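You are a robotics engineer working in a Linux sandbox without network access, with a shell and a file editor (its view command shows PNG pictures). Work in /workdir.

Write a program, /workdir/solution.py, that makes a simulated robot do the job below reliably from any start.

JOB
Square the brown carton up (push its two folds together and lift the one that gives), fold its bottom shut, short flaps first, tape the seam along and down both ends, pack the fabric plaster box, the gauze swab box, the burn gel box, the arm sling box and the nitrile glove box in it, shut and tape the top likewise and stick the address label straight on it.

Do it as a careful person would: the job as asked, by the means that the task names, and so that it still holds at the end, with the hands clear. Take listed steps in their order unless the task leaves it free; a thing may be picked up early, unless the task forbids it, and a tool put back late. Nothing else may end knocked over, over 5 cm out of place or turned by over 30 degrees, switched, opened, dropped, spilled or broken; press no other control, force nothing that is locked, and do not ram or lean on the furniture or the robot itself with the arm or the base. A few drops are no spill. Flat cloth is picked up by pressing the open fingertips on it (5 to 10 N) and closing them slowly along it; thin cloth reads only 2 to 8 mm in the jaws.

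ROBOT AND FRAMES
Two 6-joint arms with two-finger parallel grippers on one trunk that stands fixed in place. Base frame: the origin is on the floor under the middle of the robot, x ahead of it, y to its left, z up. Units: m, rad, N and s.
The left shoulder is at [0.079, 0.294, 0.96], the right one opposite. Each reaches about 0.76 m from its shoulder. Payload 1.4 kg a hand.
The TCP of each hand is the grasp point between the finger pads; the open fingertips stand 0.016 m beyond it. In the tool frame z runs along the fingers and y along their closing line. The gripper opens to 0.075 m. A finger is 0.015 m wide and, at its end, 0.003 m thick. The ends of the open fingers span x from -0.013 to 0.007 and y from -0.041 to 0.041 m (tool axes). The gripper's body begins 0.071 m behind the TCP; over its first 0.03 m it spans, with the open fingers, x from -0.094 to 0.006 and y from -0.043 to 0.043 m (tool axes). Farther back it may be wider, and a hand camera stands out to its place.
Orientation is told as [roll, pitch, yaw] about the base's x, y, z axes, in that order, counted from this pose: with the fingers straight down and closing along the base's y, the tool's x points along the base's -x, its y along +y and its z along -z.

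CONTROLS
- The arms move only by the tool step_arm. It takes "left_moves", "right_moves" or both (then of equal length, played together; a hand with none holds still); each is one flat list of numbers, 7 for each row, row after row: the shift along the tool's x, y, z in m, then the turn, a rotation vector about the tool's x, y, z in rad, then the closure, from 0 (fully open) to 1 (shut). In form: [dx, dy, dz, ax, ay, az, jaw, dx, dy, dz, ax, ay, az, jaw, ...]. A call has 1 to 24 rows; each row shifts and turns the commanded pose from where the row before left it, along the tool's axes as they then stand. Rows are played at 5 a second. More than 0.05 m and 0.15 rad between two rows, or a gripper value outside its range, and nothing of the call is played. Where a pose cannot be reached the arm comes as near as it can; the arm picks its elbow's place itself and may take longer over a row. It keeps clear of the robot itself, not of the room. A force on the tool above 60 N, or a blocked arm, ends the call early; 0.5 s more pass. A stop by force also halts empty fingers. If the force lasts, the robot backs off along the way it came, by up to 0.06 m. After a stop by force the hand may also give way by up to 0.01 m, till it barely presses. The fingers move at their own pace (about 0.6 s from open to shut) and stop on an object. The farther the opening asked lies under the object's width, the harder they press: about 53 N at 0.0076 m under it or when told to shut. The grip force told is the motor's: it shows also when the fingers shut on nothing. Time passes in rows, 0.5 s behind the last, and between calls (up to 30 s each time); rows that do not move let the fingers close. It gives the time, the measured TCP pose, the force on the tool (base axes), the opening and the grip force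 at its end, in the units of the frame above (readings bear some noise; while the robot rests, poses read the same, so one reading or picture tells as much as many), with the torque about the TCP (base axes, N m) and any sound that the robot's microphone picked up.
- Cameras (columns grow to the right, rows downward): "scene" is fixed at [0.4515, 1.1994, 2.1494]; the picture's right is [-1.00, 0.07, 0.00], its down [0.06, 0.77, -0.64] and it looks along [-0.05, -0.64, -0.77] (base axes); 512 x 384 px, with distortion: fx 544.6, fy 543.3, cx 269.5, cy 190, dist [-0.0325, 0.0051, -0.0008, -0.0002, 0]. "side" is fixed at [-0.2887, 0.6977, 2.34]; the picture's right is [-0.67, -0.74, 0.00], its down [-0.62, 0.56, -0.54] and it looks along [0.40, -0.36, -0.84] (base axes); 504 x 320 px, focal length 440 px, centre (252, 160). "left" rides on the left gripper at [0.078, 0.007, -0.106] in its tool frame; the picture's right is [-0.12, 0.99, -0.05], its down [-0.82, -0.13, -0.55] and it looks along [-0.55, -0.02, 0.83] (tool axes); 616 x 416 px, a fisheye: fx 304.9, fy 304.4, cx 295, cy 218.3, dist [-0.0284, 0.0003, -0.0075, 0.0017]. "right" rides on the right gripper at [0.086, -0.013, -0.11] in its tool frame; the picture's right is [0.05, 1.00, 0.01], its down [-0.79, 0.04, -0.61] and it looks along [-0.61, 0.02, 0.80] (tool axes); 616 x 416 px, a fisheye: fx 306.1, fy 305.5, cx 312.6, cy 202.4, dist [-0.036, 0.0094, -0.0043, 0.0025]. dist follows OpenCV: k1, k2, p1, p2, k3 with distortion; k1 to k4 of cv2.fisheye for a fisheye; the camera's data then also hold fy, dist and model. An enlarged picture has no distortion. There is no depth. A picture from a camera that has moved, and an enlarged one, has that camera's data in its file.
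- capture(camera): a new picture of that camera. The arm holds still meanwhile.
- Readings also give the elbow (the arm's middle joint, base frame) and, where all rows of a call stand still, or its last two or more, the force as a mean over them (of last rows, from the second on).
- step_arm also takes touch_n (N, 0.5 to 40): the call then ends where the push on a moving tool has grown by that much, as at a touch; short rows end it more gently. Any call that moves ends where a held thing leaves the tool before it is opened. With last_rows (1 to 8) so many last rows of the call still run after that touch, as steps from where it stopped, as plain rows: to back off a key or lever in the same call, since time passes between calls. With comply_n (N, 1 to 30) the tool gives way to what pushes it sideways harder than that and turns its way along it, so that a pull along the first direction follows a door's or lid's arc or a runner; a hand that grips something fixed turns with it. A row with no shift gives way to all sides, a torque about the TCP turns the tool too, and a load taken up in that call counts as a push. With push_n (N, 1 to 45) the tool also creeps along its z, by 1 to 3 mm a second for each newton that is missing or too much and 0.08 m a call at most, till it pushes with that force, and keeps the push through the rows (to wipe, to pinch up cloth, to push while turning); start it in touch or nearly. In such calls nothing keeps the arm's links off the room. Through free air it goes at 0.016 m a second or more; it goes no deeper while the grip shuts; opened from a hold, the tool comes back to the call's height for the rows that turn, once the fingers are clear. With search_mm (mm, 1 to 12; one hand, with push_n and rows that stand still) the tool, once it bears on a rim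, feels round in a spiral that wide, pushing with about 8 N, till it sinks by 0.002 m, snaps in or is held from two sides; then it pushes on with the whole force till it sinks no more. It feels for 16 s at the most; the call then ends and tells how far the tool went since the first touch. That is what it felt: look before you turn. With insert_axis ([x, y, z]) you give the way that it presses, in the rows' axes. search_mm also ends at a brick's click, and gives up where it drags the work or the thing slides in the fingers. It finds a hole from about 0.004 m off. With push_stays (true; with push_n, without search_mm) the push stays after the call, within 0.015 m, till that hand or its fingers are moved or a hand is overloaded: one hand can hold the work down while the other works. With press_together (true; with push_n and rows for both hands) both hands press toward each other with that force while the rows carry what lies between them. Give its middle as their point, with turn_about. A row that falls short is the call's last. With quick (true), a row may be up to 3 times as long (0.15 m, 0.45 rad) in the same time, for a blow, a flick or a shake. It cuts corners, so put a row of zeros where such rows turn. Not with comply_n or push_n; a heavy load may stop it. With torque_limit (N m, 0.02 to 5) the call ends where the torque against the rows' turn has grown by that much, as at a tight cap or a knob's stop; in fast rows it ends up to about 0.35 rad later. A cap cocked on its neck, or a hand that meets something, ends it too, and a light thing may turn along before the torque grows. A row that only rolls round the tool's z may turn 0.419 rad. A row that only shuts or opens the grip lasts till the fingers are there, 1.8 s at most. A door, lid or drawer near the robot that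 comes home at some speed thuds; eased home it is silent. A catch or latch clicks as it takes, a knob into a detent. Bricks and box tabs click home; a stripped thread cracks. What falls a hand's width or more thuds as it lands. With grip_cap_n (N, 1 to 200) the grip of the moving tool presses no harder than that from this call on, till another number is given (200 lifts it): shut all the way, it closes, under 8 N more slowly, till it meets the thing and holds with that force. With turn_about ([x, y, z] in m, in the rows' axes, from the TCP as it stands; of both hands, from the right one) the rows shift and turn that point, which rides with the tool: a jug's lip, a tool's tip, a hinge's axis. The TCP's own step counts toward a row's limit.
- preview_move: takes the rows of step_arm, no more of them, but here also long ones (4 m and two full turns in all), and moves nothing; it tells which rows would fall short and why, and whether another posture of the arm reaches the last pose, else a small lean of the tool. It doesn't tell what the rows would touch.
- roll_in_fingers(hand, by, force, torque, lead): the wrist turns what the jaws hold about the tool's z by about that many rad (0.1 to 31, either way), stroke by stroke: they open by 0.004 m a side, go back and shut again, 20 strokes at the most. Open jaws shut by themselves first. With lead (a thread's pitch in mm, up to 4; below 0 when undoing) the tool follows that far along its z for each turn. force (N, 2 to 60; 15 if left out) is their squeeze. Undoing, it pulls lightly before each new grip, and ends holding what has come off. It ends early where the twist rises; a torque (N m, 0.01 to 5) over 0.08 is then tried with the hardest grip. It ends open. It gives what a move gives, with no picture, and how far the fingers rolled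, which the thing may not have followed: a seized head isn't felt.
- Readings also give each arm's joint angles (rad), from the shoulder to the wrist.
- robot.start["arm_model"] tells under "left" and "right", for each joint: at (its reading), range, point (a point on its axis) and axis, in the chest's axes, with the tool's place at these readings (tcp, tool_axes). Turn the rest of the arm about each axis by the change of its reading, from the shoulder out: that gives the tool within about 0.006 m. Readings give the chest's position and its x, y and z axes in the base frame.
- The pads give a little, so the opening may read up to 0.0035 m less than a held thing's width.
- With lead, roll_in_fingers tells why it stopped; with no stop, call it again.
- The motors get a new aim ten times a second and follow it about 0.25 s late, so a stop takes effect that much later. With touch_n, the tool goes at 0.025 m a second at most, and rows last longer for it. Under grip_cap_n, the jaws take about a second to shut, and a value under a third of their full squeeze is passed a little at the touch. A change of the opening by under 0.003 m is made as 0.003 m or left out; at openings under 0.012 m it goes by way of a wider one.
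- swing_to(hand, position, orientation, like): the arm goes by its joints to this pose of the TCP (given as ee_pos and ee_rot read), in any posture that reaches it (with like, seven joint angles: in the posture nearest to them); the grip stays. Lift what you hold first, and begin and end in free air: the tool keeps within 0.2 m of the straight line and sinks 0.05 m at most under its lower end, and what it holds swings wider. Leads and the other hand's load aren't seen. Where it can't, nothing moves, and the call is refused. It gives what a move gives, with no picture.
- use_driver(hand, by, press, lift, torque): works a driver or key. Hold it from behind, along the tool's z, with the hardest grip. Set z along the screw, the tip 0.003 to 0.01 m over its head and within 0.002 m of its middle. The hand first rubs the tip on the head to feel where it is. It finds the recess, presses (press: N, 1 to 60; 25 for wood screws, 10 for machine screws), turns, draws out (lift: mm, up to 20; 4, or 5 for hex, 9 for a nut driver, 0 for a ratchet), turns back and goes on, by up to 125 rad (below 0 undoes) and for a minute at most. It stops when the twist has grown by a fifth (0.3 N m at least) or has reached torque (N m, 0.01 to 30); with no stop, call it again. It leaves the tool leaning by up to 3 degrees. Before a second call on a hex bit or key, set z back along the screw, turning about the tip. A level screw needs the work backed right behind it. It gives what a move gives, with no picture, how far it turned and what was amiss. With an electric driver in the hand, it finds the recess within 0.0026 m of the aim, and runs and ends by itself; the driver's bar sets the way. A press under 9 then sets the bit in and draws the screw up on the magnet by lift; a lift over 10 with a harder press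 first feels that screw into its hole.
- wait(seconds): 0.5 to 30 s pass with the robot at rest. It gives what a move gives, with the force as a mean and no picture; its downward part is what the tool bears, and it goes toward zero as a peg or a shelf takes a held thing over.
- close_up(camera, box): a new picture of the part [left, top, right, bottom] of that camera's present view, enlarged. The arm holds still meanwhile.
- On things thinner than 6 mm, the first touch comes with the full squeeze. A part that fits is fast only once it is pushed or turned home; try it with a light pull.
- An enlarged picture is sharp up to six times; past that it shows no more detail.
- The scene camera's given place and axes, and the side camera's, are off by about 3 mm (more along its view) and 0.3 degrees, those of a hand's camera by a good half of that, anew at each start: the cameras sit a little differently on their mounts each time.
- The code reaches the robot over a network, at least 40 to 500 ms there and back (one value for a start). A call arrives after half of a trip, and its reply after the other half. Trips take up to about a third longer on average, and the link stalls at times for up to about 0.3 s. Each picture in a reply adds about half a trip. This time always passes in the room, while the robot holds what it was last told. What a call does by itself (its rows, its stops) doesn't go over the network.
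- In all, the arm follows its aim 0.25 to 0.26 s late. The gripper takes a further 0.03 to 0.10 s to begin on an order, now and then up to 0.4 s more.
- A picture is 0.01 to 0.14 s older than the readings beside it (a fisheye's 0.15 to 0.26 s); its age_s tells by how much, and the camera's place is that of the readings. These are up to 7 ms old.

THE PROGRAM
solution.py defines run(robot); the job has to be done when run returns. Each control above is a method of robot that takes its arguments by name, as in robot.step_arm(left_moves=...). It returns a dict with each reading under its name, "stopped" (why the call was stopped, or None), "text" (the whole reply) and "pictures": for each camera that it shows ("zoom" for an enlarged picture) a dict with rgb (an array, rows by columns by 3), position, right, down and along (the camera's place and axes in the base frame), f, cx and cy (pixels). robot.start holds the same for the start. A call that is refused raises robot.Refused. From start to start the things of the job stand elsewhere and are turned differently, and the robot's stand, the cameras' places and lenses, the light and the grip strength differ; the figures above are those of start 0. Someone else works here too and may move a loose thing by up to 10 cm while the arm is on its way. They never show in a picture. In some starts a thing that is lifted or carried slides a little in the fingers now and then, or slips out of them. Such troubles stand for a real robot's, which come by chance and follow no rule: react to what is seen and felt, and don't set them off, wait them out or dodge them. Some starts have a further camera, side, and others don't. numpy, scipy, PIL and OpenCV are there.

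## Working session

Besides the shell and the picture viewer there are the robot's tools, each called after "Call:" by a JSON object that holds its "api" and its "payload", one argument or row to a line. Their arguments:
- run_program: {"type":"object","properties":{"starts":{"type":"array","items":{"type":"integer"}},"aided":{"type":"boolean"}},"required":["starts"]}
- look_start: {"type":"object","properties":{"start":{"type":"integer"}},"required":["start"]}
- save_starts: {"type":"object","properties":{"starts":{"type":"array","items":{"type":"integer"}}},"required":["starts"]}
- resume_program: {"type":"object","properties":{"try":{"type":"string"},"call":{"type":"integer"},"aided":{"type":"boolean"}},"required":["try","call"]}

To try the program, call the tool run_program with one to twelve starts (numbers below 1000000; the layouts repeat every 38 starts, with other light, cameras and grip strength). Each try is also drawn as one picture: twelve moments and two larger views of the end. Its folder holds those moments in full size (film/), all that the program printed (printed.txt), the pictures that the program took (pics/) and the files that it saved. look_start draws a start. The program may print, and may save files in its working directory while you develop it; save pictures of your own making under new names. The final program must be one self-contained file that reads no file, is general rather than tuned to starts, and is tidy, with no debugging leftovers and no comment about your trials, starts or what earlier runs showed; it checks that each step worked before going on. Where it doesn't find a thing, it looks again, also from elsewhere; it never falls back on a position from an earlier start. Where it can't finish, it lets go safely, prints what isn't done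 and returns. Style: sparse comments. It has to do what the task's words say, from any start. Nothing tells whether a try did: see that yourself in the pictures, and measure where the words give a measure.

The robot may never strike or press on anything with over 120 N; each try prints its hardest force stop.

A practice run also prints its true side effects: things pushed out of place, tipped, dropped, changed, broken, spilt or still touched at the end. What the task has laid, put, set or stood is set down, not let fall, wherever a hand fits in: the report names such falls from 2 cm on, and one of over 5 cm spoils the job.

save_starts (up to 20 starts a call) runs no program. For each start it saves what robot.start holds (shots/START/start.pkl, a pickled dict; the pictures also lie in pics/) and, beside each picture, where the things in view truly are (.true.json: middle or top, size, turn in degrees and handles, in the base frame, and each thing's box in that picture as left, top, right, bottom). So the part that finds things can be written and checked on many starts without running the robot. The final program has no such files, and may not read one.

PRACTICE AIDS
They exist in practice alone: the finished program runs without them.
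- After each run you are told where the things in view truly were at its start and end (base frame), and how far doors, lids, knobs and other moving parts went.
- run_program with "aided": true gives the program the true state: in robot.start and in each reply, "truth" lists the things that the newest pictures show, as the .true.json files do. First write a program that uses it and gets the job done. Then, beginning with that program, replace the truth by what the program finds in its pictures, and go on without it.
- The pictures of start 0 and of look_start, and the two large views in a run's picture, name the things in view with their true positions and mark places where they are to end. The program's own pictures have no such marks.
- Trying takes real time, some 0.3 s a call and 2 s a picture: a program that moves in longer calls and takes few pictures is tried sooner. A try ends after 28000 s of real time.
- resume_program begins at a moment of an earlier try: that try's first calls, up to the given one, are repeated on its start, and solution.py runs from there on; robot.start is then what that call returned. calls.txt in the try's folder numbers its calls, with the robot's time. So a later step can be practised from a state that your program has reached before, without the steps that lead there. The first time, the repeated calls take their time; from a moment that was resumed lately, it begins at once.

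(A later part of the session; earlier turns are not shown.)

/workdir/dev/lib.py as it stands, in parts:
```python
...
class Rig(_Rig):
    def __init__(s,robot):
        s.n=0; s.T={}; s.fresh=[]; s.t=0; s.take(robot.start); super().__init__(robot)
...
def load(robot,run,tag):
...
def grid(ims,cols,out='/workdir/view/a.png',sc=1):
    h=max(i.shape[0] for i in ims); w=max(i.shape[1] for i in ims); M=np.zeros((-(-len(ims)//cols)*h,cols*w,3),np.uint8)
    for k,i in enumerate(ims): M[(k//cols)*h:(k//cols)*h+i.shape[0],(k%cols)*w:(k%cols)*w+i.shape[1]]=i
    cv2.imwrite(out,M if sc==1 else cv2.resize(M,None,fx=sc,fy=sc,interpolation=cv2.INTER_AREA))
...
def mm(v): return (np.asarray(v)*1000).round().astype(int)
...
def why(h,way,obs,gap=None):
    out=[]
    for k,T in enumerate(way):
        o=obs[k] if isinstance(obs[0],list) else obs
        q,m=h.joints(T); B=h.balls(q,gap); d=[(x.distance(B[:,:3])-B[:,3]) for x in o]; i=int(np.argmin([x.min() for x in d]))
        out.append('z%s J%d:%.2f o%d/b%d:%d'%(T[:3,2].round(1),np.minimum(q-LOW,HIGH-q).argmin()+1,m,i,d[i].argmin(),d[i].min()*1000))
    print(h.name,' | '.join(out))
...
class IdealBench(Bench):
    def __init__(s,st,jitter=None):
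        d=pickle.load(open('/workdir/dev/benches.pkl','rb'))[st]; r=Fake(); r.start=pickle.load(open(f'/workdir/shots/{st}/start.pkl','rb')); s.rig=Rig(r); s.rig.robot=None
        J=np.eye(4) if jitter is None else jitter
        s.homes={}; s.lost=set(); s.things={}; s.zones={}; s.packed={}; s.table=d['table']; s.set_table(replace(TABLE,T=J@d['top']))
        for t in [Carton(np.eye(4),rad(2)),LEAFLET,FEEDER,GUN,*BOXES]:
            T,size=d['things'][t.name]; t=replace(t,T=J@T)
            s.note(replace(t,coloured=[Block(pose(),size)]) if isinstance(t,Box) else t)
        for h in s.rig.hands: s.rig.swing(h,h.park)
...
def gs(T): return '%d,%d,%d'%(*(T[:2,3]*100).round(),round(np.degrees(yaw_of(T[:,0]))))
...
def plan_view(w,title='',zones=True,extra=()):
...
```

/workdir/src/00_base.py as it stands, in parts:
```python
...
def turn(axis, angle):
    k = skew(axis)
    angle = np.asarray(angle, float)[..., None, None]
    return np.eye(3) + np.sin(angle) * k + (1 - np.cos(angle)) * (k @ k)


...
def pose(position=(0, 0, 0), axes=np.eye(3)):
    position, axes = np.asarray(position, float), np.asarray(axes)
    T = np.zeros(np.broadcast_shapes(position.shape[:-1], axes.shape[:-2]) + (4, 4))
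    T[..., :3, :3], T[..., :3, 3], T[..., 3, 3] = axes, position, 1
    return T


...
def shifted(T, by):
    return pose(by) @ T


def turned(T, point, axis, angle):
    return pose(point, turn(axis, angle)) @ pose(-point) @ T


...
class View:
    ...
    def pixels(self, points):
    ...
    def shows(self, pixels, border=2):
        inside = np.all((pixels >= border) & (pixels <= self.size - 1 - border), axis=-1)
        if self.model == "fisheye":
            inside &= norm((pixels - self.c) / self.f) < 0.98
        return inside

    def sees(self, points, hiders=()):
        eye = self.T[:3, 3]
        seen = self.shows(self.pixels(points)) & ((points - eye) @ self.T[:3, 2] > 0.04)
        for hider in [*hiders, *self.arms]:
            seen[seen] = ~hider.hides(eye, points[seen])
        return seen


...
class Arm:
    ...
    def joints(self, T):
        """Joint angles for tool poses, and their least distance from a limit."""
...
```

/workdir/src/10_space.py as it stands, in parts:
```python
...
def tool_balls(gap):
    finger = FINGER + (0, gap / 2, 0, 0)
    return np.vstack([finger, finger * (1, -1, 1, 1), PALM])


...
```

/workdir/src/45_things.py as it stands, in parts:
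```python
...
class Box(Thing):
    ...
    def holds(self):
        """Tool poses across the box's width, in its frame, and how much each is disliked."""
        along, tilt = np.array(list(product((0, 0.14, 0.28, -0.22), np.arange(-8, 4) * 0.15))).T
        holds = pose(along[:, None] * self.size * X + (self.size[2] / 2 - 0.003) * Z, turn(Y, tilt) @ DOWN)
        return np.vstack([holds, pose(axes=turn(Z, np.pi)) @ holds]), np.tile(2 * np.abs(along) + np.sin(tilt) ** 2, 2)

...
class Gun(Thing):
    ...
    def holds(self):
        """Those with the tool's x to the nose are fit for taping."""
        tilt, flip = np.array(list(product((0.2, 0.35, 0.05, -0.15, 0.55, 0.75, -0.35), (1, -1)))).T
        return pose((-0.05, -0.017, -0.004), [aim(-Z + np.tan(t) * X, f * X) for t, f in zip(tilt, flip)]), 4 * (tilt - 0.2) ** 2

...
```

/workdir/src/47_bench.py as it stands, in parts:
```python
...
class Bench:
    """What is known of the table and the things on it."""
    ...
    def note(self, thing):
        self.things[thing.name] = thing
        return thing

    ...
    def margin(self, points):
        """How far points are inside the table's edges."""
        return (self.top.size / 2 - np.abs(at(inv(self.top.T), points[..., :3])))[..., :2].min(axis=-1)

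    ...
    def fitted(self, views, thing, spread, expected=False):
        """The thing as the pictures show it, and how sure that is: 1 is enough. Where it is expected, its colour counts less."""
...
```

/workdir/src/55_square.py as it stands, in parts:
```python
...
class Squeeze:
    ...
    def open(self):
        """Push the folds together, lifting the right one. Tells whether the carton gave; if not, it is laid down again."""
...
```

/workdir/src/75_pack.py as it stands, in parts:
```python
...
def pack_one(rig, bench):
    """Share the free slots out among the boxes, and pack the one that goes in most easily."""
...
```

```bash
cd /workdir && cat src/35_fit.py; cat > dev/t1.py <<'E'
from lib import *
import lib
lib.DEBUG=None
b,w,lay=load(None,'136_start168','7')
views,guesses,spread,others,f=pickle.load(open('/workdir/runs/136_start168/fit/406.pkl','rb'))
g=guesses[0]; w.others=lambda *a: others
for a in np.arange(-.8,.81,.1):
    t=replace(g,T=turned(g.T,at(g.T,(-.05,-.017,-.004)),g.T[:3,1],a)); o=[]
    for k in (1,2):
        r,s=w.fitted(views,t,k*IN_HAND,True); r,s=w.fitted(views,r,IN_HAND,True); D=inv(g.T)@r.T; o+=['%.2f'%s,mm(at(D,(-.05,-.017,-.004))-(-.05,-.017,-.004)),log(D[:3,:3]).round(2)]
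    print('%.1f'%a,*o)
E
time dev/py t1.py
```

```text
# ---------------------------------------------------------------- fitting shapes to pictures

def crossings(view, points, along, reach):
    """Look across a shape's edges: the directions in space, and the offsets and strengths of the picture's edges there."""
    rays = points - view.T[:3, 3]
    across = unit(np.cross(rays, along))
    step = max(np.median(norm(rays)) / view.f[0], 0.0005)
    offsets = np.arange(-int(reach / step) - 4, int(reach / step) + 5) * step
    lines = view.pixels(points[:, None] + offsets[:, None] * across[:, None])
    tangent = view.pixels(points + step * unit(np.cross(across, rays))) - view.pixels(points)
    profile = view.tones_at(lines[:, :, None] + np.arange(-3, 4)[:, None] * tangent[:, None, None]).mean(axis=2)
    slope = norm((profile[:, 2:] - profile[:, :-2]) * (1, 1.5, 1.5))
    before, here, after = slope[:, :-2], slope[:, 1:-1], slope[:, 2:]
    peak = (here >= before) & (here > after) & view.shows(lines[:, 2:-2])
    places = offsets[2:-2] + step * peak * (after - before) / np.maximum(4 * here - 2 * after - 2 * before, 1e-9)
    strength = peak * here ** 2 / (here ** 2 + 0.05 ** 2 + (0.3 * here.max(axis=1, keepdims=True)) ** 2)
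    best = np.argsort(-strength, axis=1)[:, :5]
    return across, np.take_along_axis(places, best, 1), np.take_along_axis(strength, best, 1)


def shown(view, edges):
    """How clearly a picture has an edge at each of these."""
    _, places, strength = crossings(view, *np.split(edges.reshape(-1, 6), 2, axis=1), 0.004)
    return (strength / (1 + (places / 0.003) ** 4)).max(axis=1).reshape(edges.shape[:-1])


def edges_of(parts):
    return np.vstack([part.edges() for part in parts])


def fit(views, thing, spread, hiders=()):
    """Vary a thing till its edges lie on the pictures'. Returns it and the share of its edges that were found."""
    random, own, support = np.random.default_rng(0), len(spread), 0.0
    x = np.zeros(own + 2 * len(views))
    for scatter in (1, 0.5, 0.15):
        parts = thing.varied(x[:own] * spread).shape()
        edges = edges_of(parts)
        moves = np.stack([edges_of(thing.varied(x[:own] * spread + 0.01 * step).shape()) - edges if step.any() else 0 * edges
                          for step in np.diag(spread)], axis=-1)[:, :3] / 0.01
        wide = np.clip(scatter * np.sqrt(np.mean(norm(moves) ** 2)), 0.0015, 0.015)
        found = []
        for k, view in enumerate(views):
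            seen = view.sees(edges[:, :3], [*parts, *hiders])
            if seen.sum() > 5:
                sways = view.sway * skew(edges[seen, :3] - view.T[:3, 3]) @ view.T[:3, :2] @ np.eye(2, 2 * len(views), 2 * k)
                across, places, strength = crossings(view, edges[seen, :3] + sways @ x[own:], edges[seen, 3:], 2.5 * wide)
                found.append((np.einsum("ni,nij->nj", across, np.dstack([moves[seen], sways])), places, strength))
        if not found:
            return thing, 0.0
        slopes, places, strength = (np.float32(np.vstack(part)) for part in zip(*found))
        steps = np.zeros((int(40 * scatter), len(x)))
        steps[1:, :own] = random.normal(0, scatter, (len(steps) - 1, own))
        for width in np.geomspace(max(0.5 * wide, 0.001), 0.001, 7):
            miss = places - np.float32(steps @ slopes.T)[..., None]
            near = strength / (1 + (miss / np.float32(1.5 * width)) ** 2) ** 2
            weight = 0.2 * near.max(axis=2) / width ** 2
            pull = weight * (near * miss).sum(axis=2) / (near.sum(axis=2) + 1e-9)
            off = x + steps
            steps += np.linalg.solve(slopes.T * weight[:, None] @ slopes + np.eye(len(x)), (pull @ slopes - off)[..., None])[..., 0]
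        best = np.argmax(near.max(axis=2).sum(axis=1) - norm(off) ** 2)
        x, support = x + steps[best], near[best].max(axis=1).sum() / (len(slopes) + 5)
    return thing.varied(x[:own] * spread), support


def tones_on(views, thing, hiders):
    """For each of a thing's coloured parts, the tones just inside its visible edges."""
    out, hiders = [], [*thing.shape(), *hiders]
    for part in thing.painted():
        edges = part.edges()[:, :3]
        out.append(np.vstack([view.tones_at(view.pixels(0.8 * edges + 0.2 * part.T[:3, 3]))[view.sees(edges, hiders)] for view in views]))
    return out


@dataclass(frozen=True)
class Colour:
    """The range of a colour's tints from pale to deep, the least brightness that counts fully, and the tints it was seen in."""
    pale: tuple
    deep: tuple
    within: float = 0.07
    bright: float = 3.7
    seen: tuple = ()

    def distance(self, tones):
        distances = []
        for pale, deep in np.float32([(self.pale, self.deep), *((0.8 * tint, 1.4 * tint) for tint in self.seen)]):
            tint, span = tones[..., 1:] - pale, deep - pale
            distances.append(norm(tint - np.clip(tint @ span / (span @ span + 1e-9), 0, 1)[..., None] * span))
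        return np.min(distances, axis=0) / self.within

    def likeness(self, tones):
        return np.exp(-0.5 * self.distance(tones) ** 2) * np.clip(1 + 2 * (tones[..., 0] - self.bright), 0, 1)

    def share(self, views, thing, hiders):
        """How much of a thing shows this colour, judged by its poorer parts."""
        shares = [self.likeness(tones).mean() for tones in views and tones_on(views, thing, hiders) if len(tones) > 8]
        return np.percentile(shares or [0], 30, method="lower")

    def learnt(self, views, thing, hiders):
        """With the tint that each camera gives to a thing of this colour, which may later lie in the shade."""
        seen = []
        for name in sorted({view.name for view in views}):
            tones = np.vstack([np.zeros(3), *tones_on([view for view in views if view.name == name], thing, hiders)])
            usual = np.median(tones[np.argsort(self.distance(tones))[:1 + int(0.4 * len(tones))]], axis=0)
            if len(tones) > 30 and self.distance(usual) < 3:
                seen.append(usual[1:])
        return replace(self, seen=tuple(seen), bright=min(self.bright, 4.5))


class Chart:
    """What the views show on a level plane through an area, as maps of tones and of the edges that they agree on."""

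    def __init__(self, views, area, height, hiders=(), cell=0.005):
        xs, ys = (np.arange(own.min(), own.max(), cell) for own in area.corners.T[:2])
        self.cell, self.points = cell, np.stack(np.meshgrid(xs, ys, height), axis=-1)[:, :, 0]
        self.inside = area.distance(self.points) <= 0
        self.tones = np.array([view.tones_at(view.pixels(self.points)) for view in views])
        self.weights = np.float32([view.sees(self.points, hiders) * (unit(view.T[:3, 3] - self.points)[..., 2] ** 2 + 0.1)
                                   for view in views])
        self.weights /= self.weights.sum(axis=0) + 0.02
        by_y, by_x = np.gradient(self.tones * np.float32((1, 1.5, 1.5)), axis=(1, 2))
        slopes = np.sum((by_x + 1j * by_y) / (np.hypot(by_x, by_y) + 0.05) * self.weights[..., None], axis=0)
        self.edges = np.sum(slopes ** 2, axis=-1) / (np.sum(np.abs(slopes) ** 2, axis=-1) + 0.15)

    def matches(self, colour, parts, yaws, rim):
        """For each yaw and place, how well a shape's section stands out in its colour and by its outline."""
        likeness = np.sum((colour.likeness(self.tones) - 0.25) * self.weights, axis=0)
        cells = int((max(norm(part.corners[:, :2]).max() for part in parts) + rim) / self.cell)
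        steps = np.arange(-cells, cells + 1) * self.cell
        around = np.stack(np.meshgrid(steps, steps, self.points[0, 0, 2]), axis=-1)[:, :, 0]
        out = []
        for yaw in yaws:
            far = np.min([part.distance(around @ turn(Z, yaw)) for part in parts], axis=0) / self.cell
            inner, outer = far < 0.5, (far > 1) & (far < rim / self.cell)
            by_y, by_x = np.gradient(far)
            outline = (by_x + 1j * by_y) ** 2 * (np.abs(far) < 1)
            outline /= np.abs(outline).sum() + 1
            pairs = ((likeness, inner / (inner.sum() + 1) - 0.7 * outer / (outer.sum() + 1)),
                     (self.edges.real, outline.real), (self.edges.imag, outline.imag))
            out.append(sum(cv2.filter2D(np.float32(shown), -1, np.float32(wanted), borderType=cv2.BORDER_CONSTANT)
                           for shown, wanted in pairs))
        return np.where(self.inside, out, -1)


def search(charts, colour, parts, yaws):
    """The likeliest level shifts and turns that bring a shape, built over the origin, to where the charts show it."""
    cell, points = charts[0].cell, charts[0].points
    scores = np.mean([chart.matches(colour, parts, yaws, 4 * cell) for chart in charts], axis=0)
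    for _ in range(3):
        k, *place = np.unravel_index(scores.argmax(), scores.shape)
        yield pose(points[tuple(place)] * (1, 1, 0), turn(Z, yaws[k]))
        scores[:, norm(points - points[tuple(place)]) < 4 * cell] = -1
-0.8 0.43 [ 3 -1 -2] [-0.02 -0.89 -0.02] 0.80 [ 11 -13   1] [ 0.01 -0.78  0.14]
-0.7 0.47 [ 0  2 -2] [ 0.01 -0.73  0.02] 0.57 [ 10   4 -12] [ 0.03 -0.8   0.01]
-0.6 0.42 [-3 -1  3] [ 0.01 -0.57  0.01] 0.38 [-3 -1  3] [ 0.01 -0.56  0.01]
-0.5 0.42 [-4  0  3] [-0.   -0.48 -0.  ] 0.37 [-4 -3  4] [-0.   -0.48  0.04]
-0.4 0.31 [-1 -2  2] [ 0.   -0.4   0.01] 0.68 [-6 -7 10] [-0.03 -0.4   0.04]
-0.3 0.42 [ 0 -2  2] [-0.01 -0.27  0.01] 0.71 [-6 -4  8] [-0.03 -0.25  0.05]
-0.2 0.49 [ 2  0 -2] [-0.   -0.2   0.04] 0.40 [-5  2  2] [ 0.02 -0.16  0.01]
-0.1 0.54 [-3  2  2] [ 0.   -0.1  -0.01] 1.26 [-9  0  7] [ 0.07 -0.04  0.02]
-0.0 0.90 [-6  1  6] [ 0.01  0.02 -0.03] 0.94 [-7  0  6] [ 0.02  0.02 -0.01]
0.1 0.74 [ 3 -4  2] [-0.02  0.12  0.01] 0.87 [-9  2 11] [ 0.02  0.22 -0.05]
0.2 0.78 [ 4 -2 -1] [-0.01  0.23 -0.01] 0.93 [-7 -2 14] [ 0.    0.23 -0.02]
0.3 1.32 [ 7  3 -7] [-0.01  0.39  0.02] 1.77 [ 6  4 -5] [-0.02  0.45 -0.02]
0.4 1.76 [ 6  4 -6] [-0.02  0.45 -0.02] 1.79 [ 6  4 -6] [-0.02  0.45 -0.02]
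0.5 1.78 [ 5  3 -6] [-0.02  0.46 -0.02] 1.80 [ 5  3 -6] [-0.03  0.45 -0.02]
0.6 1.10 [ 3 -4 -1] [ 0.02  0.6  -0.01] 1.78 [ 4  2 -8] [-0.02  0.45 -0.02]
0.7 0.80 [-3  0  2] [-0.01  0.7   0.01] 1.13 [ 4 -3  1] [ 0.03  0.65 -0.04]
0.8 0.88 [-1 -3  3] [-0.01  0.79  0.  ] 1.00 [  9 -12   0] [0.07 0.75 0.03]
real	0m2.933s
user	0m2.867s
sys	0m0.063s
```

```bash
cd /workdir && grep -v " SQ " runs/136_start173/log.txt | cut -c1-230 | sed -n '/^6[2-9][0-9]/,$p' | grep -v "carton review\|GAUGE" | head -32; grep "layout\|gauze" runs/136_start173/log.txt | head -3; dev/who 136_start173 629 632 150;  cat > dev/t1.py <<'E'
from lib import *
b,w,lay=load(None,'136_start173','0'); a=plan_view(w,zones=False)
k=max(int(f.split('_')[-1][:-4]) for f in glob.glob('/workdir/runs/136_start173/ck_[0-9]*'))
b,w,lay=load(None,'136_start173',str(k)); print(k); c=plan_view(w,zones=False)
views,P=pickle.load(open('/workdir/runs/136_start174/views.pkl','rb'))
p=vec(0.529,-0.646,0.774); ims=[]
for v in views:
    if v.shows(v.pixels(p[None])).all():
        u=v.pixels(p[None])[0].astype(int); im=cv2.copyMakeBorder(v.rgb[...,::-1],50,50,50,50,0)[u[1]:u[1]+100,u[0]:u[0]+100]; ims.append(cv2.resize(im,(210,210))); print(v.name,v.sees(p[None]),v.size)
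grid([a,c]+[np.hstack(ims[i:i+2]) for i in range(0,len(ims),2)],2)
E
dev/py t1.py; cat src/42_survey.py; cut -c1-200 runs/136_start174/log.txt
```

```text
630 SEE gauze s confirm:179<take:48 risc 68/67 d -5,-10,0/1 ERR [-4 -1  2]/1 tilt0
632 TEXT reach:181<take:49<fetch:174 right hand OOR: row 3 (row 3: the arm would meet the robot's body; short by 0.008 m and 0.0 rad)
632 TROUBLE a pose was out of reach play:225<reach:181<take:49<fetch:174<bring:182<pack_one:70<persist:29
649 SEE carton pack_one:60 sisc 48/62 d 0,0,0/0 sh=87 bb=90 fb=90 lb=90 rb=90 bt=-3 ERR -5,1,1/0 sh87 
652 SEE gauze s confirm:179<take:48 risi 69/59 d 0,0,0/0 ERR [-4 -1  2]/0 tilt0
654 TEXT reach:181<take:49<fetch:174 right hand OOR: row 6 (row 6: the arm would meet the robot's body; short by 0.013 m and 0.0 rad)
654 TROUBLE a pose was out of reach play:225<reach:181<take:49<fetch:174<bring:182<pack_one:70<persist:29
670 SEE carton pack_one:60 sisc 49/64 d 0,0,0/0 sh=87 bb=90 fb=90 lb=90 rb=90 bt=-3 ERR -5,1,2/0 sh87 
673 SEE gauze s confirm:179<take:48 risi 65/71 d -1,1,0/0 ERR [-5 -1  2]/0 tilt0
675 TEXT reach:181<take:49<fetch:174 right hand OOR: row 6 (row 6: the arm would meet the robot's body; short by 0.007 m and 0.0 rad)
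675 TROUBLE a pose was out of reach play:225<reach:181<take:49<fetch:174<bring:182<pack_one:70<persist:29
677 TEXT passes:89<let_go:220 right hand OOR: row 1 (row 1: the arm would meet the robot's body; short by 0.006 m and 0.035 rad)
692 SEE carton pack_one:60 sisc 50/66 d 0,0,0/0 sh=87 bb=90 fb=90 lb=90 rb=90 bt=-3 ERR -5,1,1/0 sh87 
700 SEE gauze s confirm:179<shove:96 risc 69/72 d 0,-2,0/0 ERR [-4 -2  2]/0 tilt0
725 SEE gauze s seek:169<shove:100 scsi 45/55 d 0,-2,0/-1 ERR [410 649   1]/34 tilt0
735 SEE gauze s confirm:179<shove:96 sisc 47/49 d 0,0,0/0 ERR [410 649   1]/34 tilt0
743 MISS gauze s seek:169<shove:100 lesi 36/31 d 0,2,0/-1 ERR [380 677   1]/40 tilt0
753 SEE gauze s seek:169<shove:100 scsi 48/37 d 6,-3,0/4 ERR [372 711   1]/44 tilt0
756 MISS gauze s confirm:179<take:48 scle 38/55 d 3,0,0/2 ERR [374 710   1]/-43 tilt0
762 MISS gauze s seek:169<find:175 scle 38/47 d 0,0,0/0 ERR [348 696   1]/40 tilt0
771 SEE gauze s seek:169<find:175 sisc 44/65 d 4,-4,0/-1 ERR [352 692   1]/39 tilt0
771 TROUBLE the gauze swab box is no longer where it was confirm:181<take:48<relay:140<put_aside:165<fetch:176<bring:182<pack_one:70<persist:29
787 SEE carton pack_one:60 sisc 49/71 d 0,0,0/0 sh=87 bb=90 fb=90 lb=90 rb=90 bt=-3 ERR -5,1,1/0 sh87 
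791 MISS gauze s confirm:179<take:48 scle 38/46 d -3,4,0/1 ERR [348 696   1]/40 tilt0
797 SEE gauze s seek:169<find:175 scle 44/45 d -4,3,0/1 ERR [342 665   1]/38 tilt0
797 TROUBLE the gauze swab box is no longer where it was confirm:181<take:48<relay:140<put_aside:165<fetch:176<bring:182<pack_one:70<persist:29
814 SEE carton pack_one:60 sisc 48/68 d 0,0,0/0 sh=87 bb=90 fb=90 lb=90 rb=90 bt=-3 ERR -5,4,1/-2 sh90 
818 MISS gauze s confirm:179<take:48 scle 40/52 d 2,-1,0/2 ERR [344 665   1]/40 tilt0
824 SEE gauze s seek:169<find:175 lesc 47/74 d 1,1,0/-1 ERR [380 685   1]/39 tilt0
824 TROUBLE the gauze swab box is no longer where it was confirm:181<take:48<relay:140<put_aside:165<fetch:176<bring:182<pack_one:70<persist:29
841 SEE carton pack_one:60 sisc 50/69 d 0,0,0/0 sh=87 bb=90 fb=90 lb=90 rb=90 bt=-3 ERR -5,1,1/0 sh87 
845 SEE gauze s confirm:179<take:48 sisc 47/87 d -16,-3,0/2 ERR [365 682   1]/41 tilt0
layout 36,-8,45 36,-17,45 38,-8,25 40,-16,30 32,-50,45
602 SEE gauze s confirm:179<take:48 siri 70/58 d 0,2,0/1 ERR [-6 -2  2]/0 tilt0
614 SEE gauze s see_held:194<lay:77 ri 72/58 d 0,2,0/0 ERR [-3 -1  2]/0 tilt1
631 travel:149 r[237 -384 824] g74.7 F[0.7 3.7 4.5] e[-1 -6 4]
632 reach:181 right hand OOR: row 3 (row 3: the arm would meet the robot's body; short by 0.008 m and 0.0 rad) r[226 -387 806] g74.7 F[0.2 -0.2 -1.7] 
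12
scene [ True] [512. 384.]
scene [ True] [512. 384.]
side [ True] [504. 320.]
side [ True] [504. 320.]
left [False] [616. 416.]
left [ True] [616. 416.]
left [ True] [616. 416.]
left [ True] [616. 416.]
left [ True] [616. 416.]
left [ True] [616. 416.]
left [ True] [616. 416.]
right [False] [616. 416.]
right [ True] [616. 416.]
right [False] [616. 416.]


# ---------------------------------------------------------------- looking around

# x, y (towards the hand's own side), z, roll, pitch, yaw of the left hand; the right one mirrors them
OUTLOOKS = ((0.34, 0.33, 0.96, 0.5, -0.03, 0.2), (0.38, 0.30, 0.93, -0.15, -0.1, -1.3),
            (0.30, 0.22, 0.99, -0.5, -0.1, 0.2), (0.42, 0.22, 0.98, 0.3, -0.5, -0.7),
            (0.38, 0.25, 0.93, -0.1, 0.0, 1.2), (0.38, 0.02, 0.98, -0.2, -0.2, -0.1),
            (0.36, -0.10, 0.95, -0.6, -0.3, 0.2), (0.33, 0.05, 0.92, 0.4, -0.2, -1.5),
            (0.28, 0.15, 0.93, 0.1, 0.1, -0.3))
NEAREST_WALL = Block(pose((0.5, -0.95, 1)), (3, 1, 2))


def choose_parking(rig, walls):
    """Poses beside the work that leave the scene camera the best view, and turn the hands' cameras to the work."""
    work = np.array(list(product(np.linspace(0.28, 0.62, 5), np.linspace(-0.5, 0.5, 11), (0.8,))))
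    for hand in rig.hands:
        poses = []
        for bearing, out in product((1.0, 1.4, 0.6, 1.8, 0.2), (0.24, 0.16)):
            T = pose(hand.base * (1, 1, 0) + turn(Z, bearing * hand.side) @ vec(out, 0, 1.02), facing(-Z, 0.7))
            cameras = T @ hand.mount
            askance = norm(cameras[:, :3, 2] - unit(work.mean(axis=0) - cameras[:, :3, 3]))
            poses.append(T[np.argmin(unease(hand, T, [], None) + 6 * askance ** 2)])
        poses = np.array(poses)
        balls = hand.balls(hand.joints(poses)[0], OPEN_WIDTH)
        hidden = [Cluster(own).hides(rig.fixed["scene"].T[:3, 3], work) @ (1 + 2 * (np.abs(work[:, 1]) < 0.25)) for own in balls]
        hand.park = poses[np.argmin(hidden + np.arange(len(poses)) - 1e4 * clearance(balls, walls + TRUNK, 0.035))]


def survey(rig):
    """Look at the bench from many sides and calibrate. Returns the views and the points found in them."""
    choose_parking(rig, [NEAREST_WALL])
    for hand in rig.hands:
        rig.swing(hand, hand.park)
    views = []
    for name in rig.fixed:
        views.append(rig.look(name))
        for y in (-0.35, 0, 0.35):
            views.append(rig.look(name, Block(pose((0.5, y, 0.8)), vec(0.5, 0.4, 0)).corners))
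    for hand in rig.hands:
        lags = []
        for x, y, z, roll, pitch, yaw in OUTLOOKS:
            axes = Rotation.from_euler("xyz", (roll * hand.side, pitch, yaw * hand.side)).as_matrix() @ DOWN
            T = pose((x, y * hand.side, z), axes)
            if rig.swing(hand, hand.tool(hand.joints(T)[0] + 0.03 * vec(1, 1, -1, 1, 1, 1) * (-1) ** len(lags))):
                rig.go(hand, T, speed=0.03, rest=2)
                views.append(rig.look(hand.name))
                views[-1].q = hand.q
                lags.append((hand.joints(hand.order)[0] - hand.q) * hand.heading)
        if len(lags) < 4:
            raise Failed("the %s arm cannot look around" % hand.name)
        hand.stiction = np.clip(np.mean(lags, axis=0), 0.4 * STICTION, 2 * STICTION)
        rig.swing(hand, hand.park)
    views = [view for view in views if view]
    return views, calibrate(rig, views)
FAILED the gauze swab box is not to be found discover:113<__init__:34 
```

View /workdir/view/a.png

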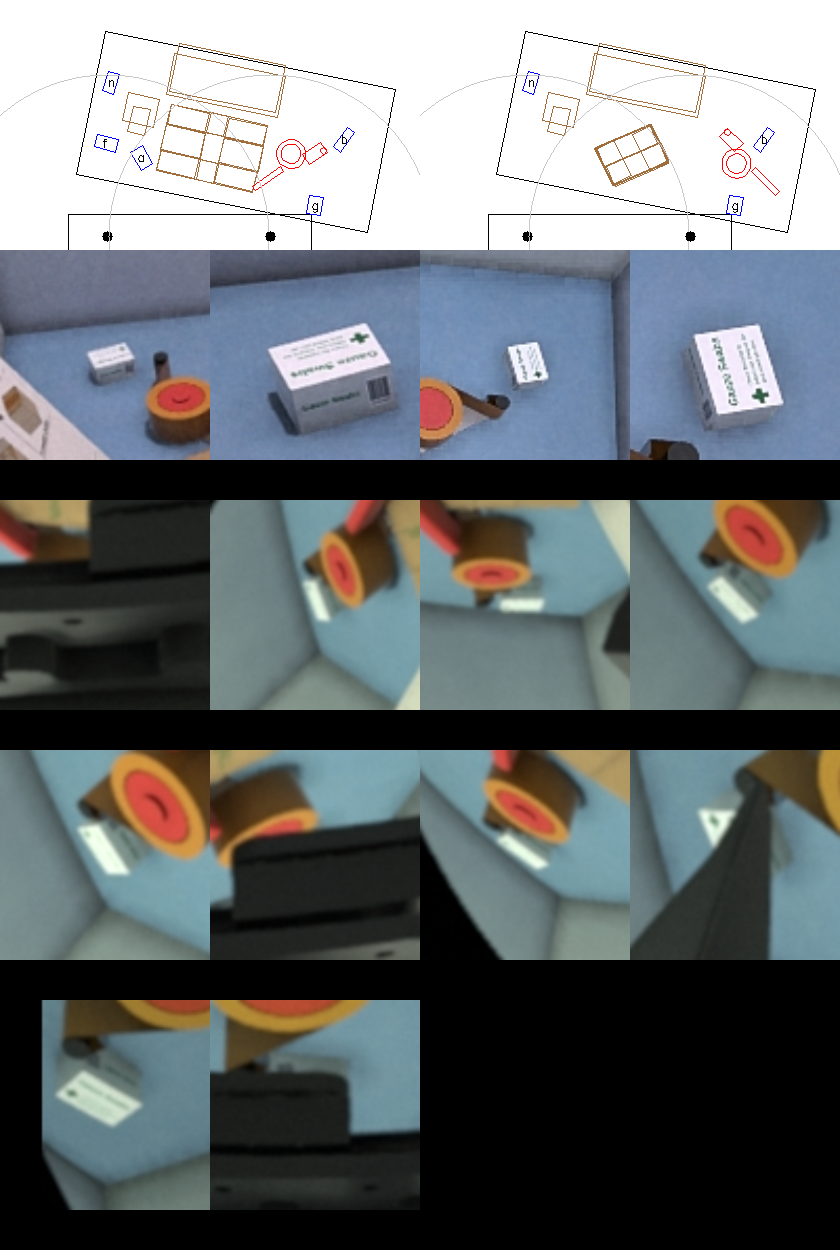

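```bash
cd /workdir && cat > dev/t1.py <<'E'
from lib import *
import lib
b=load(None,'136_start174','cal'); views,P=pickle.load(open('/workdir/runs/136_start174/views.pkl','rb'))
lib.DEBUG=lambda w,views,thing,found,support,share: print(found.name,gs(found.T),'%.2f %.2f'%(support,share),mm(found.size) if isinstance(found,Box) else '') if 'gauze' in found.name or 'table' in found.name else 0
Bench.peek=lambda s,t: []
w=Bench.__new__(Bench)
try: w.__init__(b,views,P)
except Failed as e: print(e)
print({v.name:v.cast for v in views},w.margin(vec(0.529,-0.646,0.75)))
pickle.dump(w,open('/tmp/w174.pkl','wb'))
w.fitted(views,replace(BOXES[-1],T=pose((0.529,-0.646,0.756),turn(Z,.1))),(0.005, 0.005, 0.002, 0.1, 0, 0, 0.03))
E
cat > dev/t2.py <<'E'
from lib import *
import lib
b,w,lay=load(None,'136_start173','12'); w.__class__=IdealBench
_take=lib.take
def take(rig,bench,thing,g):
    h=rig.hands[g[0]]; T=thing.T@thing.holds()[0][g[1]]; print(thing.name,gs(thing.T),len(tool_balls(0)),h.joints(T)[0]); why(h,[T,shifted(T,.03*Z)],TRUNK,.075); return _take(rig,bench,thing,g)
lib.take=take
pack_one(b,w)
b,w,lay=load(None,'136_start173','12'); w.__class__=IdealBench
w.note(pickle.load(open('/workdir/runs/136_start173/fit/652.pkl','rb'))[-1]); pack_one(b,w)
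E
dev/py t1.py & dev/py t2.py; wait; cat src/75_pack.py; grep -h "robot's body" runs/12[0-9]*/log.txt runs/13*/log.txt | cut -c1-150
```

```text
tape gun 32,-50,45 99 [-0.796  0.555  2.04   0.549 -0.2   -1.587]
right z[ 0.1  0.1 -1. ] J6:0.47 o0/b99:78 | z[ 0.1  0.1 -1. ] J6:0.47 o0/b99:81
gauze swab box 18,-46,-8 99 [-0.646  0.66   2.079  0.804  0.21  -0.457]
right z[-0.4  0.1 -0.9] J4:0.73 o0/b98:1 | z[-0.4  0.1 -0.9] J4:0.63 o0/b98:17
gauze swab box 22,-40,75 99 [-0.017  0.224  2.732  0.261  0.291 -1.315]
right z[-0.1 -0.3 -1. ] J3:0.32 o0/b35:16 | z[-0.1 -0.3 -1. ] J3:0.35 o0/b35:16
nitrile glove box 64,29,-17 99 [-0.005  1.162  0.926  0.62   0.125  0.264]
left z[ 0.4 -0.1 -0.9] J3:0.30 o0/b99:37 | z[ 0.4 -0.1 -0.9] J4:0.27 o0/b99:40
nitrile glove box 39,33,-90 99 [-0.152  0.62   2.045  0.617 -0.739 -1.778]
left z[ 0.   0.7 -0.7] J6:0.28 o0/b99:72 | z[ 0.   0.7 -0.7] J6:0.28 o0/b99:76
table 50,-25,-10 0.41 0.44 
table 50,-28,-10 0.25 0.50 
table 51,-22,-10 0.24 0.37 
gauze swab box 52,-65,7 0.40 0.55 [68 53 37]
gauze swab box 54,-64,6 0.21 0.34 [67 52 36]
gauze swab box 52,-62,14 0.21 0.35 [68 52 36]
gauze swab box 52,-65,7 0.40 0.55 [68 53 37]
gauze swab box 54,-64,6 0.21 0.34 [67 52 36]
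gauze swab box 52,-62,14 0.21 0.35 [68 52 36]
gauze swab box 52,-65,7 0.40 0.55 [68 53 37]
gauze swab box 54,-64,6 0.21 0.34 [67 52 36]
gauze swab box 52,-62,14 0.21 0.35 [68 52 36]
the gauze swab box is not to be found
{'scene': array([0.   , 0.025, 0.07 ]), 'side': array([0.   , 0.01 , 0.066]), 'left': array([ 0.   , -0.066, -0.071]), 'right': array([ 0.   , -0.086, -0.068])} 0.16165603278439034
gauze swab box 52,-65,6 0.40 0.55 [68 53 37]


# ---------------------------------------------------------------- packing

FLOOR = -0.0965
SLOTS = ((-1, -1, 0), (-1, 1, 0), (1, 1, 0), (-0.8, -1, 1), (0, 1, 1))  # along, row, layer; no hand fits into the near left quarter


def beneath(slot, packed):
    """The greatest length, width and height of the boxes that a slot rests on."""
    return np.max([box.size for other, box in packed.items() if other[1] == slot[1] and other[2] < slot[2]] or [0.03 * slot[2] * Z], axis=0)


def slot_pose(box, mouth, slot, packed):
    up = FLOOR + beneath(slot, packed)[2] + box.size[2] / 2
    return pose(mouth.place(slot[0] * (box.size[0] / 2 + 0.009), slot[1] * 0.031 + 0.004, up), aim(Z, mouth.along))


def packing_costs(rig, box, mouth, slot, packed):
    """Poses in which a box may be let go in a slot, and their costs."""
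    lean, lift, yaw = np.array(list(product(slot[1] * vec(0.05, 0.18, 0.3), (0, 0.007, 0.014), (0, -0.15, 0.15)))).T
    places = pose(slot_pose(box, mouth, slot, packed)[:3, 3] + np.outer(0.024 * np.abs(lean) + lift, Z),
                  turn(mouth.along, -lean) @ turn(Z, yaw) @ aim(Z, mouth.along))
    floor = Block(pose(mouth.place(up=FLOOR - 0.01)), vec(0.3, 0.3, 0.02))
    for slack in (0, 0.003, 0.006):
        walls = [Block(block.T @ pose(0.02 * Y), block.size + 0.04 * Y, 0.005 if key in WALLS else slack)
                 for key, block in mouth.carton.panels().items() if key[1] != BOTTOM]
        room = [floor, *walls, *eased([other.shape()[0] for other in packed.values()], 0.015)]
        costs = grasp_costs(rig, box, places, room, box.size[1] + 0.006) + 1000 * slack
        if costs.min() < 100:
            break
    costs += np.minimum(grasp_costs(rig, box, shifted(places, 0.07 * Z), []) - box.holds()[1], HANDY)
    return places, costs + (5 * np.abs(lean) + 200 * lift)[:, None, None]


def stacking_cost(packed):
    """Stacks should be steady, and low enough for the short flaps to be bent in over them."""
    cost = 0.0
    for slot, box in packed.items():
        _, width, height = beneath(slot, packed)
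        cost += slot[2] * (np.interp(height + box.size[2], (0.05, 0.068, 0.15), (0, 2 - 3 * slot[0], 150)) + 150 * max(box.size[1] - width, 0))
    return cost


def open_slots(packed):
    free = [slot for slot in SLOTS if slot not in packed]
    return [slot for slot in free if slot[2] == free[0][2]]


def count_packed(bench, mouth):
    for box in bench.boxes:
        if np.all(np.abs(at(inv(mouth.ground()), box.T[:3, 3]))[:2] < (HALF_WIDTH, HALF)):
            places = {slot: slot_pose(box, mouth, slot, bench.packed) for slot in open_slots(bench.packed)}
            slot = min(places, key=lambda slot: norm((places[slot] - box.T)[:2, 3]))
            bench.packed[slot] = replace(bench.things.pop(box.name), T=places[slot])


def pack_one(rig, bench):
    """Share the free slots out among the boxes, and pack the one that goes in most easily."""
    mouth, plans = Mouth(bench.find(bench.carton)), {}
    count_packed(bench, mouth)
    free = [slot for slot in SLOTS if slot not in bench.packed]
    for box, slot in product(bench.boxes, free):
        first = grasp_costs(rig, box, box.T, bench.room(box))
        places, costs = packing_costs(rig, box, mouth, slot, bench.packed)
        plans[slot, box.name] = (np.min(np.minimum(first, HANDY) + costs) + 20 * (first.min() > 100), box, places, costs)
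    if free:
        sharing = min((dict(zip(free, boxes)) for boxes in permutations(bench.boxes)),
                      key=lambda shared: stacking_cost(bench.packed | shared) + sum(plans[slot, shared[slot].name][0] for slot in free))
        bring(rig, bench, *min((plans[slot, sharing[slot].name] for slot in open_slots(bench.packed)), key=lambda plan: plan[0])[1:])
        count_packed(bench, mouth)
209 TEXT push_folds:66<square:118<square_up:121 right hand OOR: row 2 (row 2: the arm would meet the robot's body; short by 0.006 m and 0.017 rad)
210 TEXT push_folds:72<square:118<square_up:121 right hand OOR: row 1 (row 1: the arm would meet the robot's body; short by 0.005 m and 0.017 rad)
256 TEXT push_folds:66<square:118<square_up:121 right hand OOR: row 2 (row 2: the arm would meet the robot's body; short by 0.004 m and 0.017 rad)
257 TEXT push_folds:72<square:118<square_up:121 right hand OOR: row 1 (row 1: the arm would meet the robot's body; short by 0.006 m and 0.017 rad)
259 TEXT passes:89<let_go:200 right hand OOR: row 1 (row 1: the arm would meet the robot's body; short by 0.004 m and 0.017 rad)
263 TEXT loosen:192<passes:89<let_go:203 right hand OOR: row 1 (row 1: the arm would meet the robot's body; short by 0.004 m and 0.017 rad)
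264 TEXT loosen:192<passes:89<let_go:203 right hand OOR: row 1 (row 1: the arm would meet the robot's body; short by 0.003 m and 0.017 rad)
301 TEXT  right hand OOR: row 1 (row 1: the arm would meet the robot's body; short by 0.01 m and 0.0 rad)
607 TEXT reach:181<take:49<relay:139 left hand OOR: row 4 (row 4: the arm would meet the robot's body; short by 0.006 m and 0.0 rad)
609 TEXT passes:89<let_go:219 left hand OOR: row 1 (row 1: the arm would meet the robot's body; short by 0.003 m and 0.0 rad)
175 TEXT reach:181<__init__:51<push_folds:129 left hand OOR: row 7 (row 7: the arm would meet the robot's body; short by 0.005 m and 0.0 rad)
186 TEXT move:62<plant:68<push_folds:130 left hand OOR: row 2 (row 2: the arm would meet the robot's body; short by 0.004 m and 0.0 rad)
188 TEXT passes:89<let_go:219 left hand OOR: row 1 (row 1: the arm would meet the robot's body; short by 0.004 m and 0.017 rad)
1250 TEXT withdraw:187<clasp:117<slide:215 left hand OOR: row 3 (row 3: the arm would meet the robot's body; short by 0.012 m and 0.017 rad)
632 TEXT reach:181<take:49<fetch:174 right hand OOR: row 3 (row 3: the arm would meet the robot's body; short by 0.008 m and 0.0 rad)
654 TEXT reach:181<take:49<fetch:174 right hand OOR: row 6 (row 6: the arm would meet the robot's body; short by 0.013 m and 0.0 rad)
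675 TEXT reach:181<take:49<fetch:174 right hand OOR: row 6 (row 6: the arm would meet the robot's body; short by 0.007 m and 0.0 rad)
677 TEXT passes:89<let_go:220 right hand OOR: row 1 (row 1: the arm would meet the robot's body; short by 0.006 m and 0.035 rad)
```

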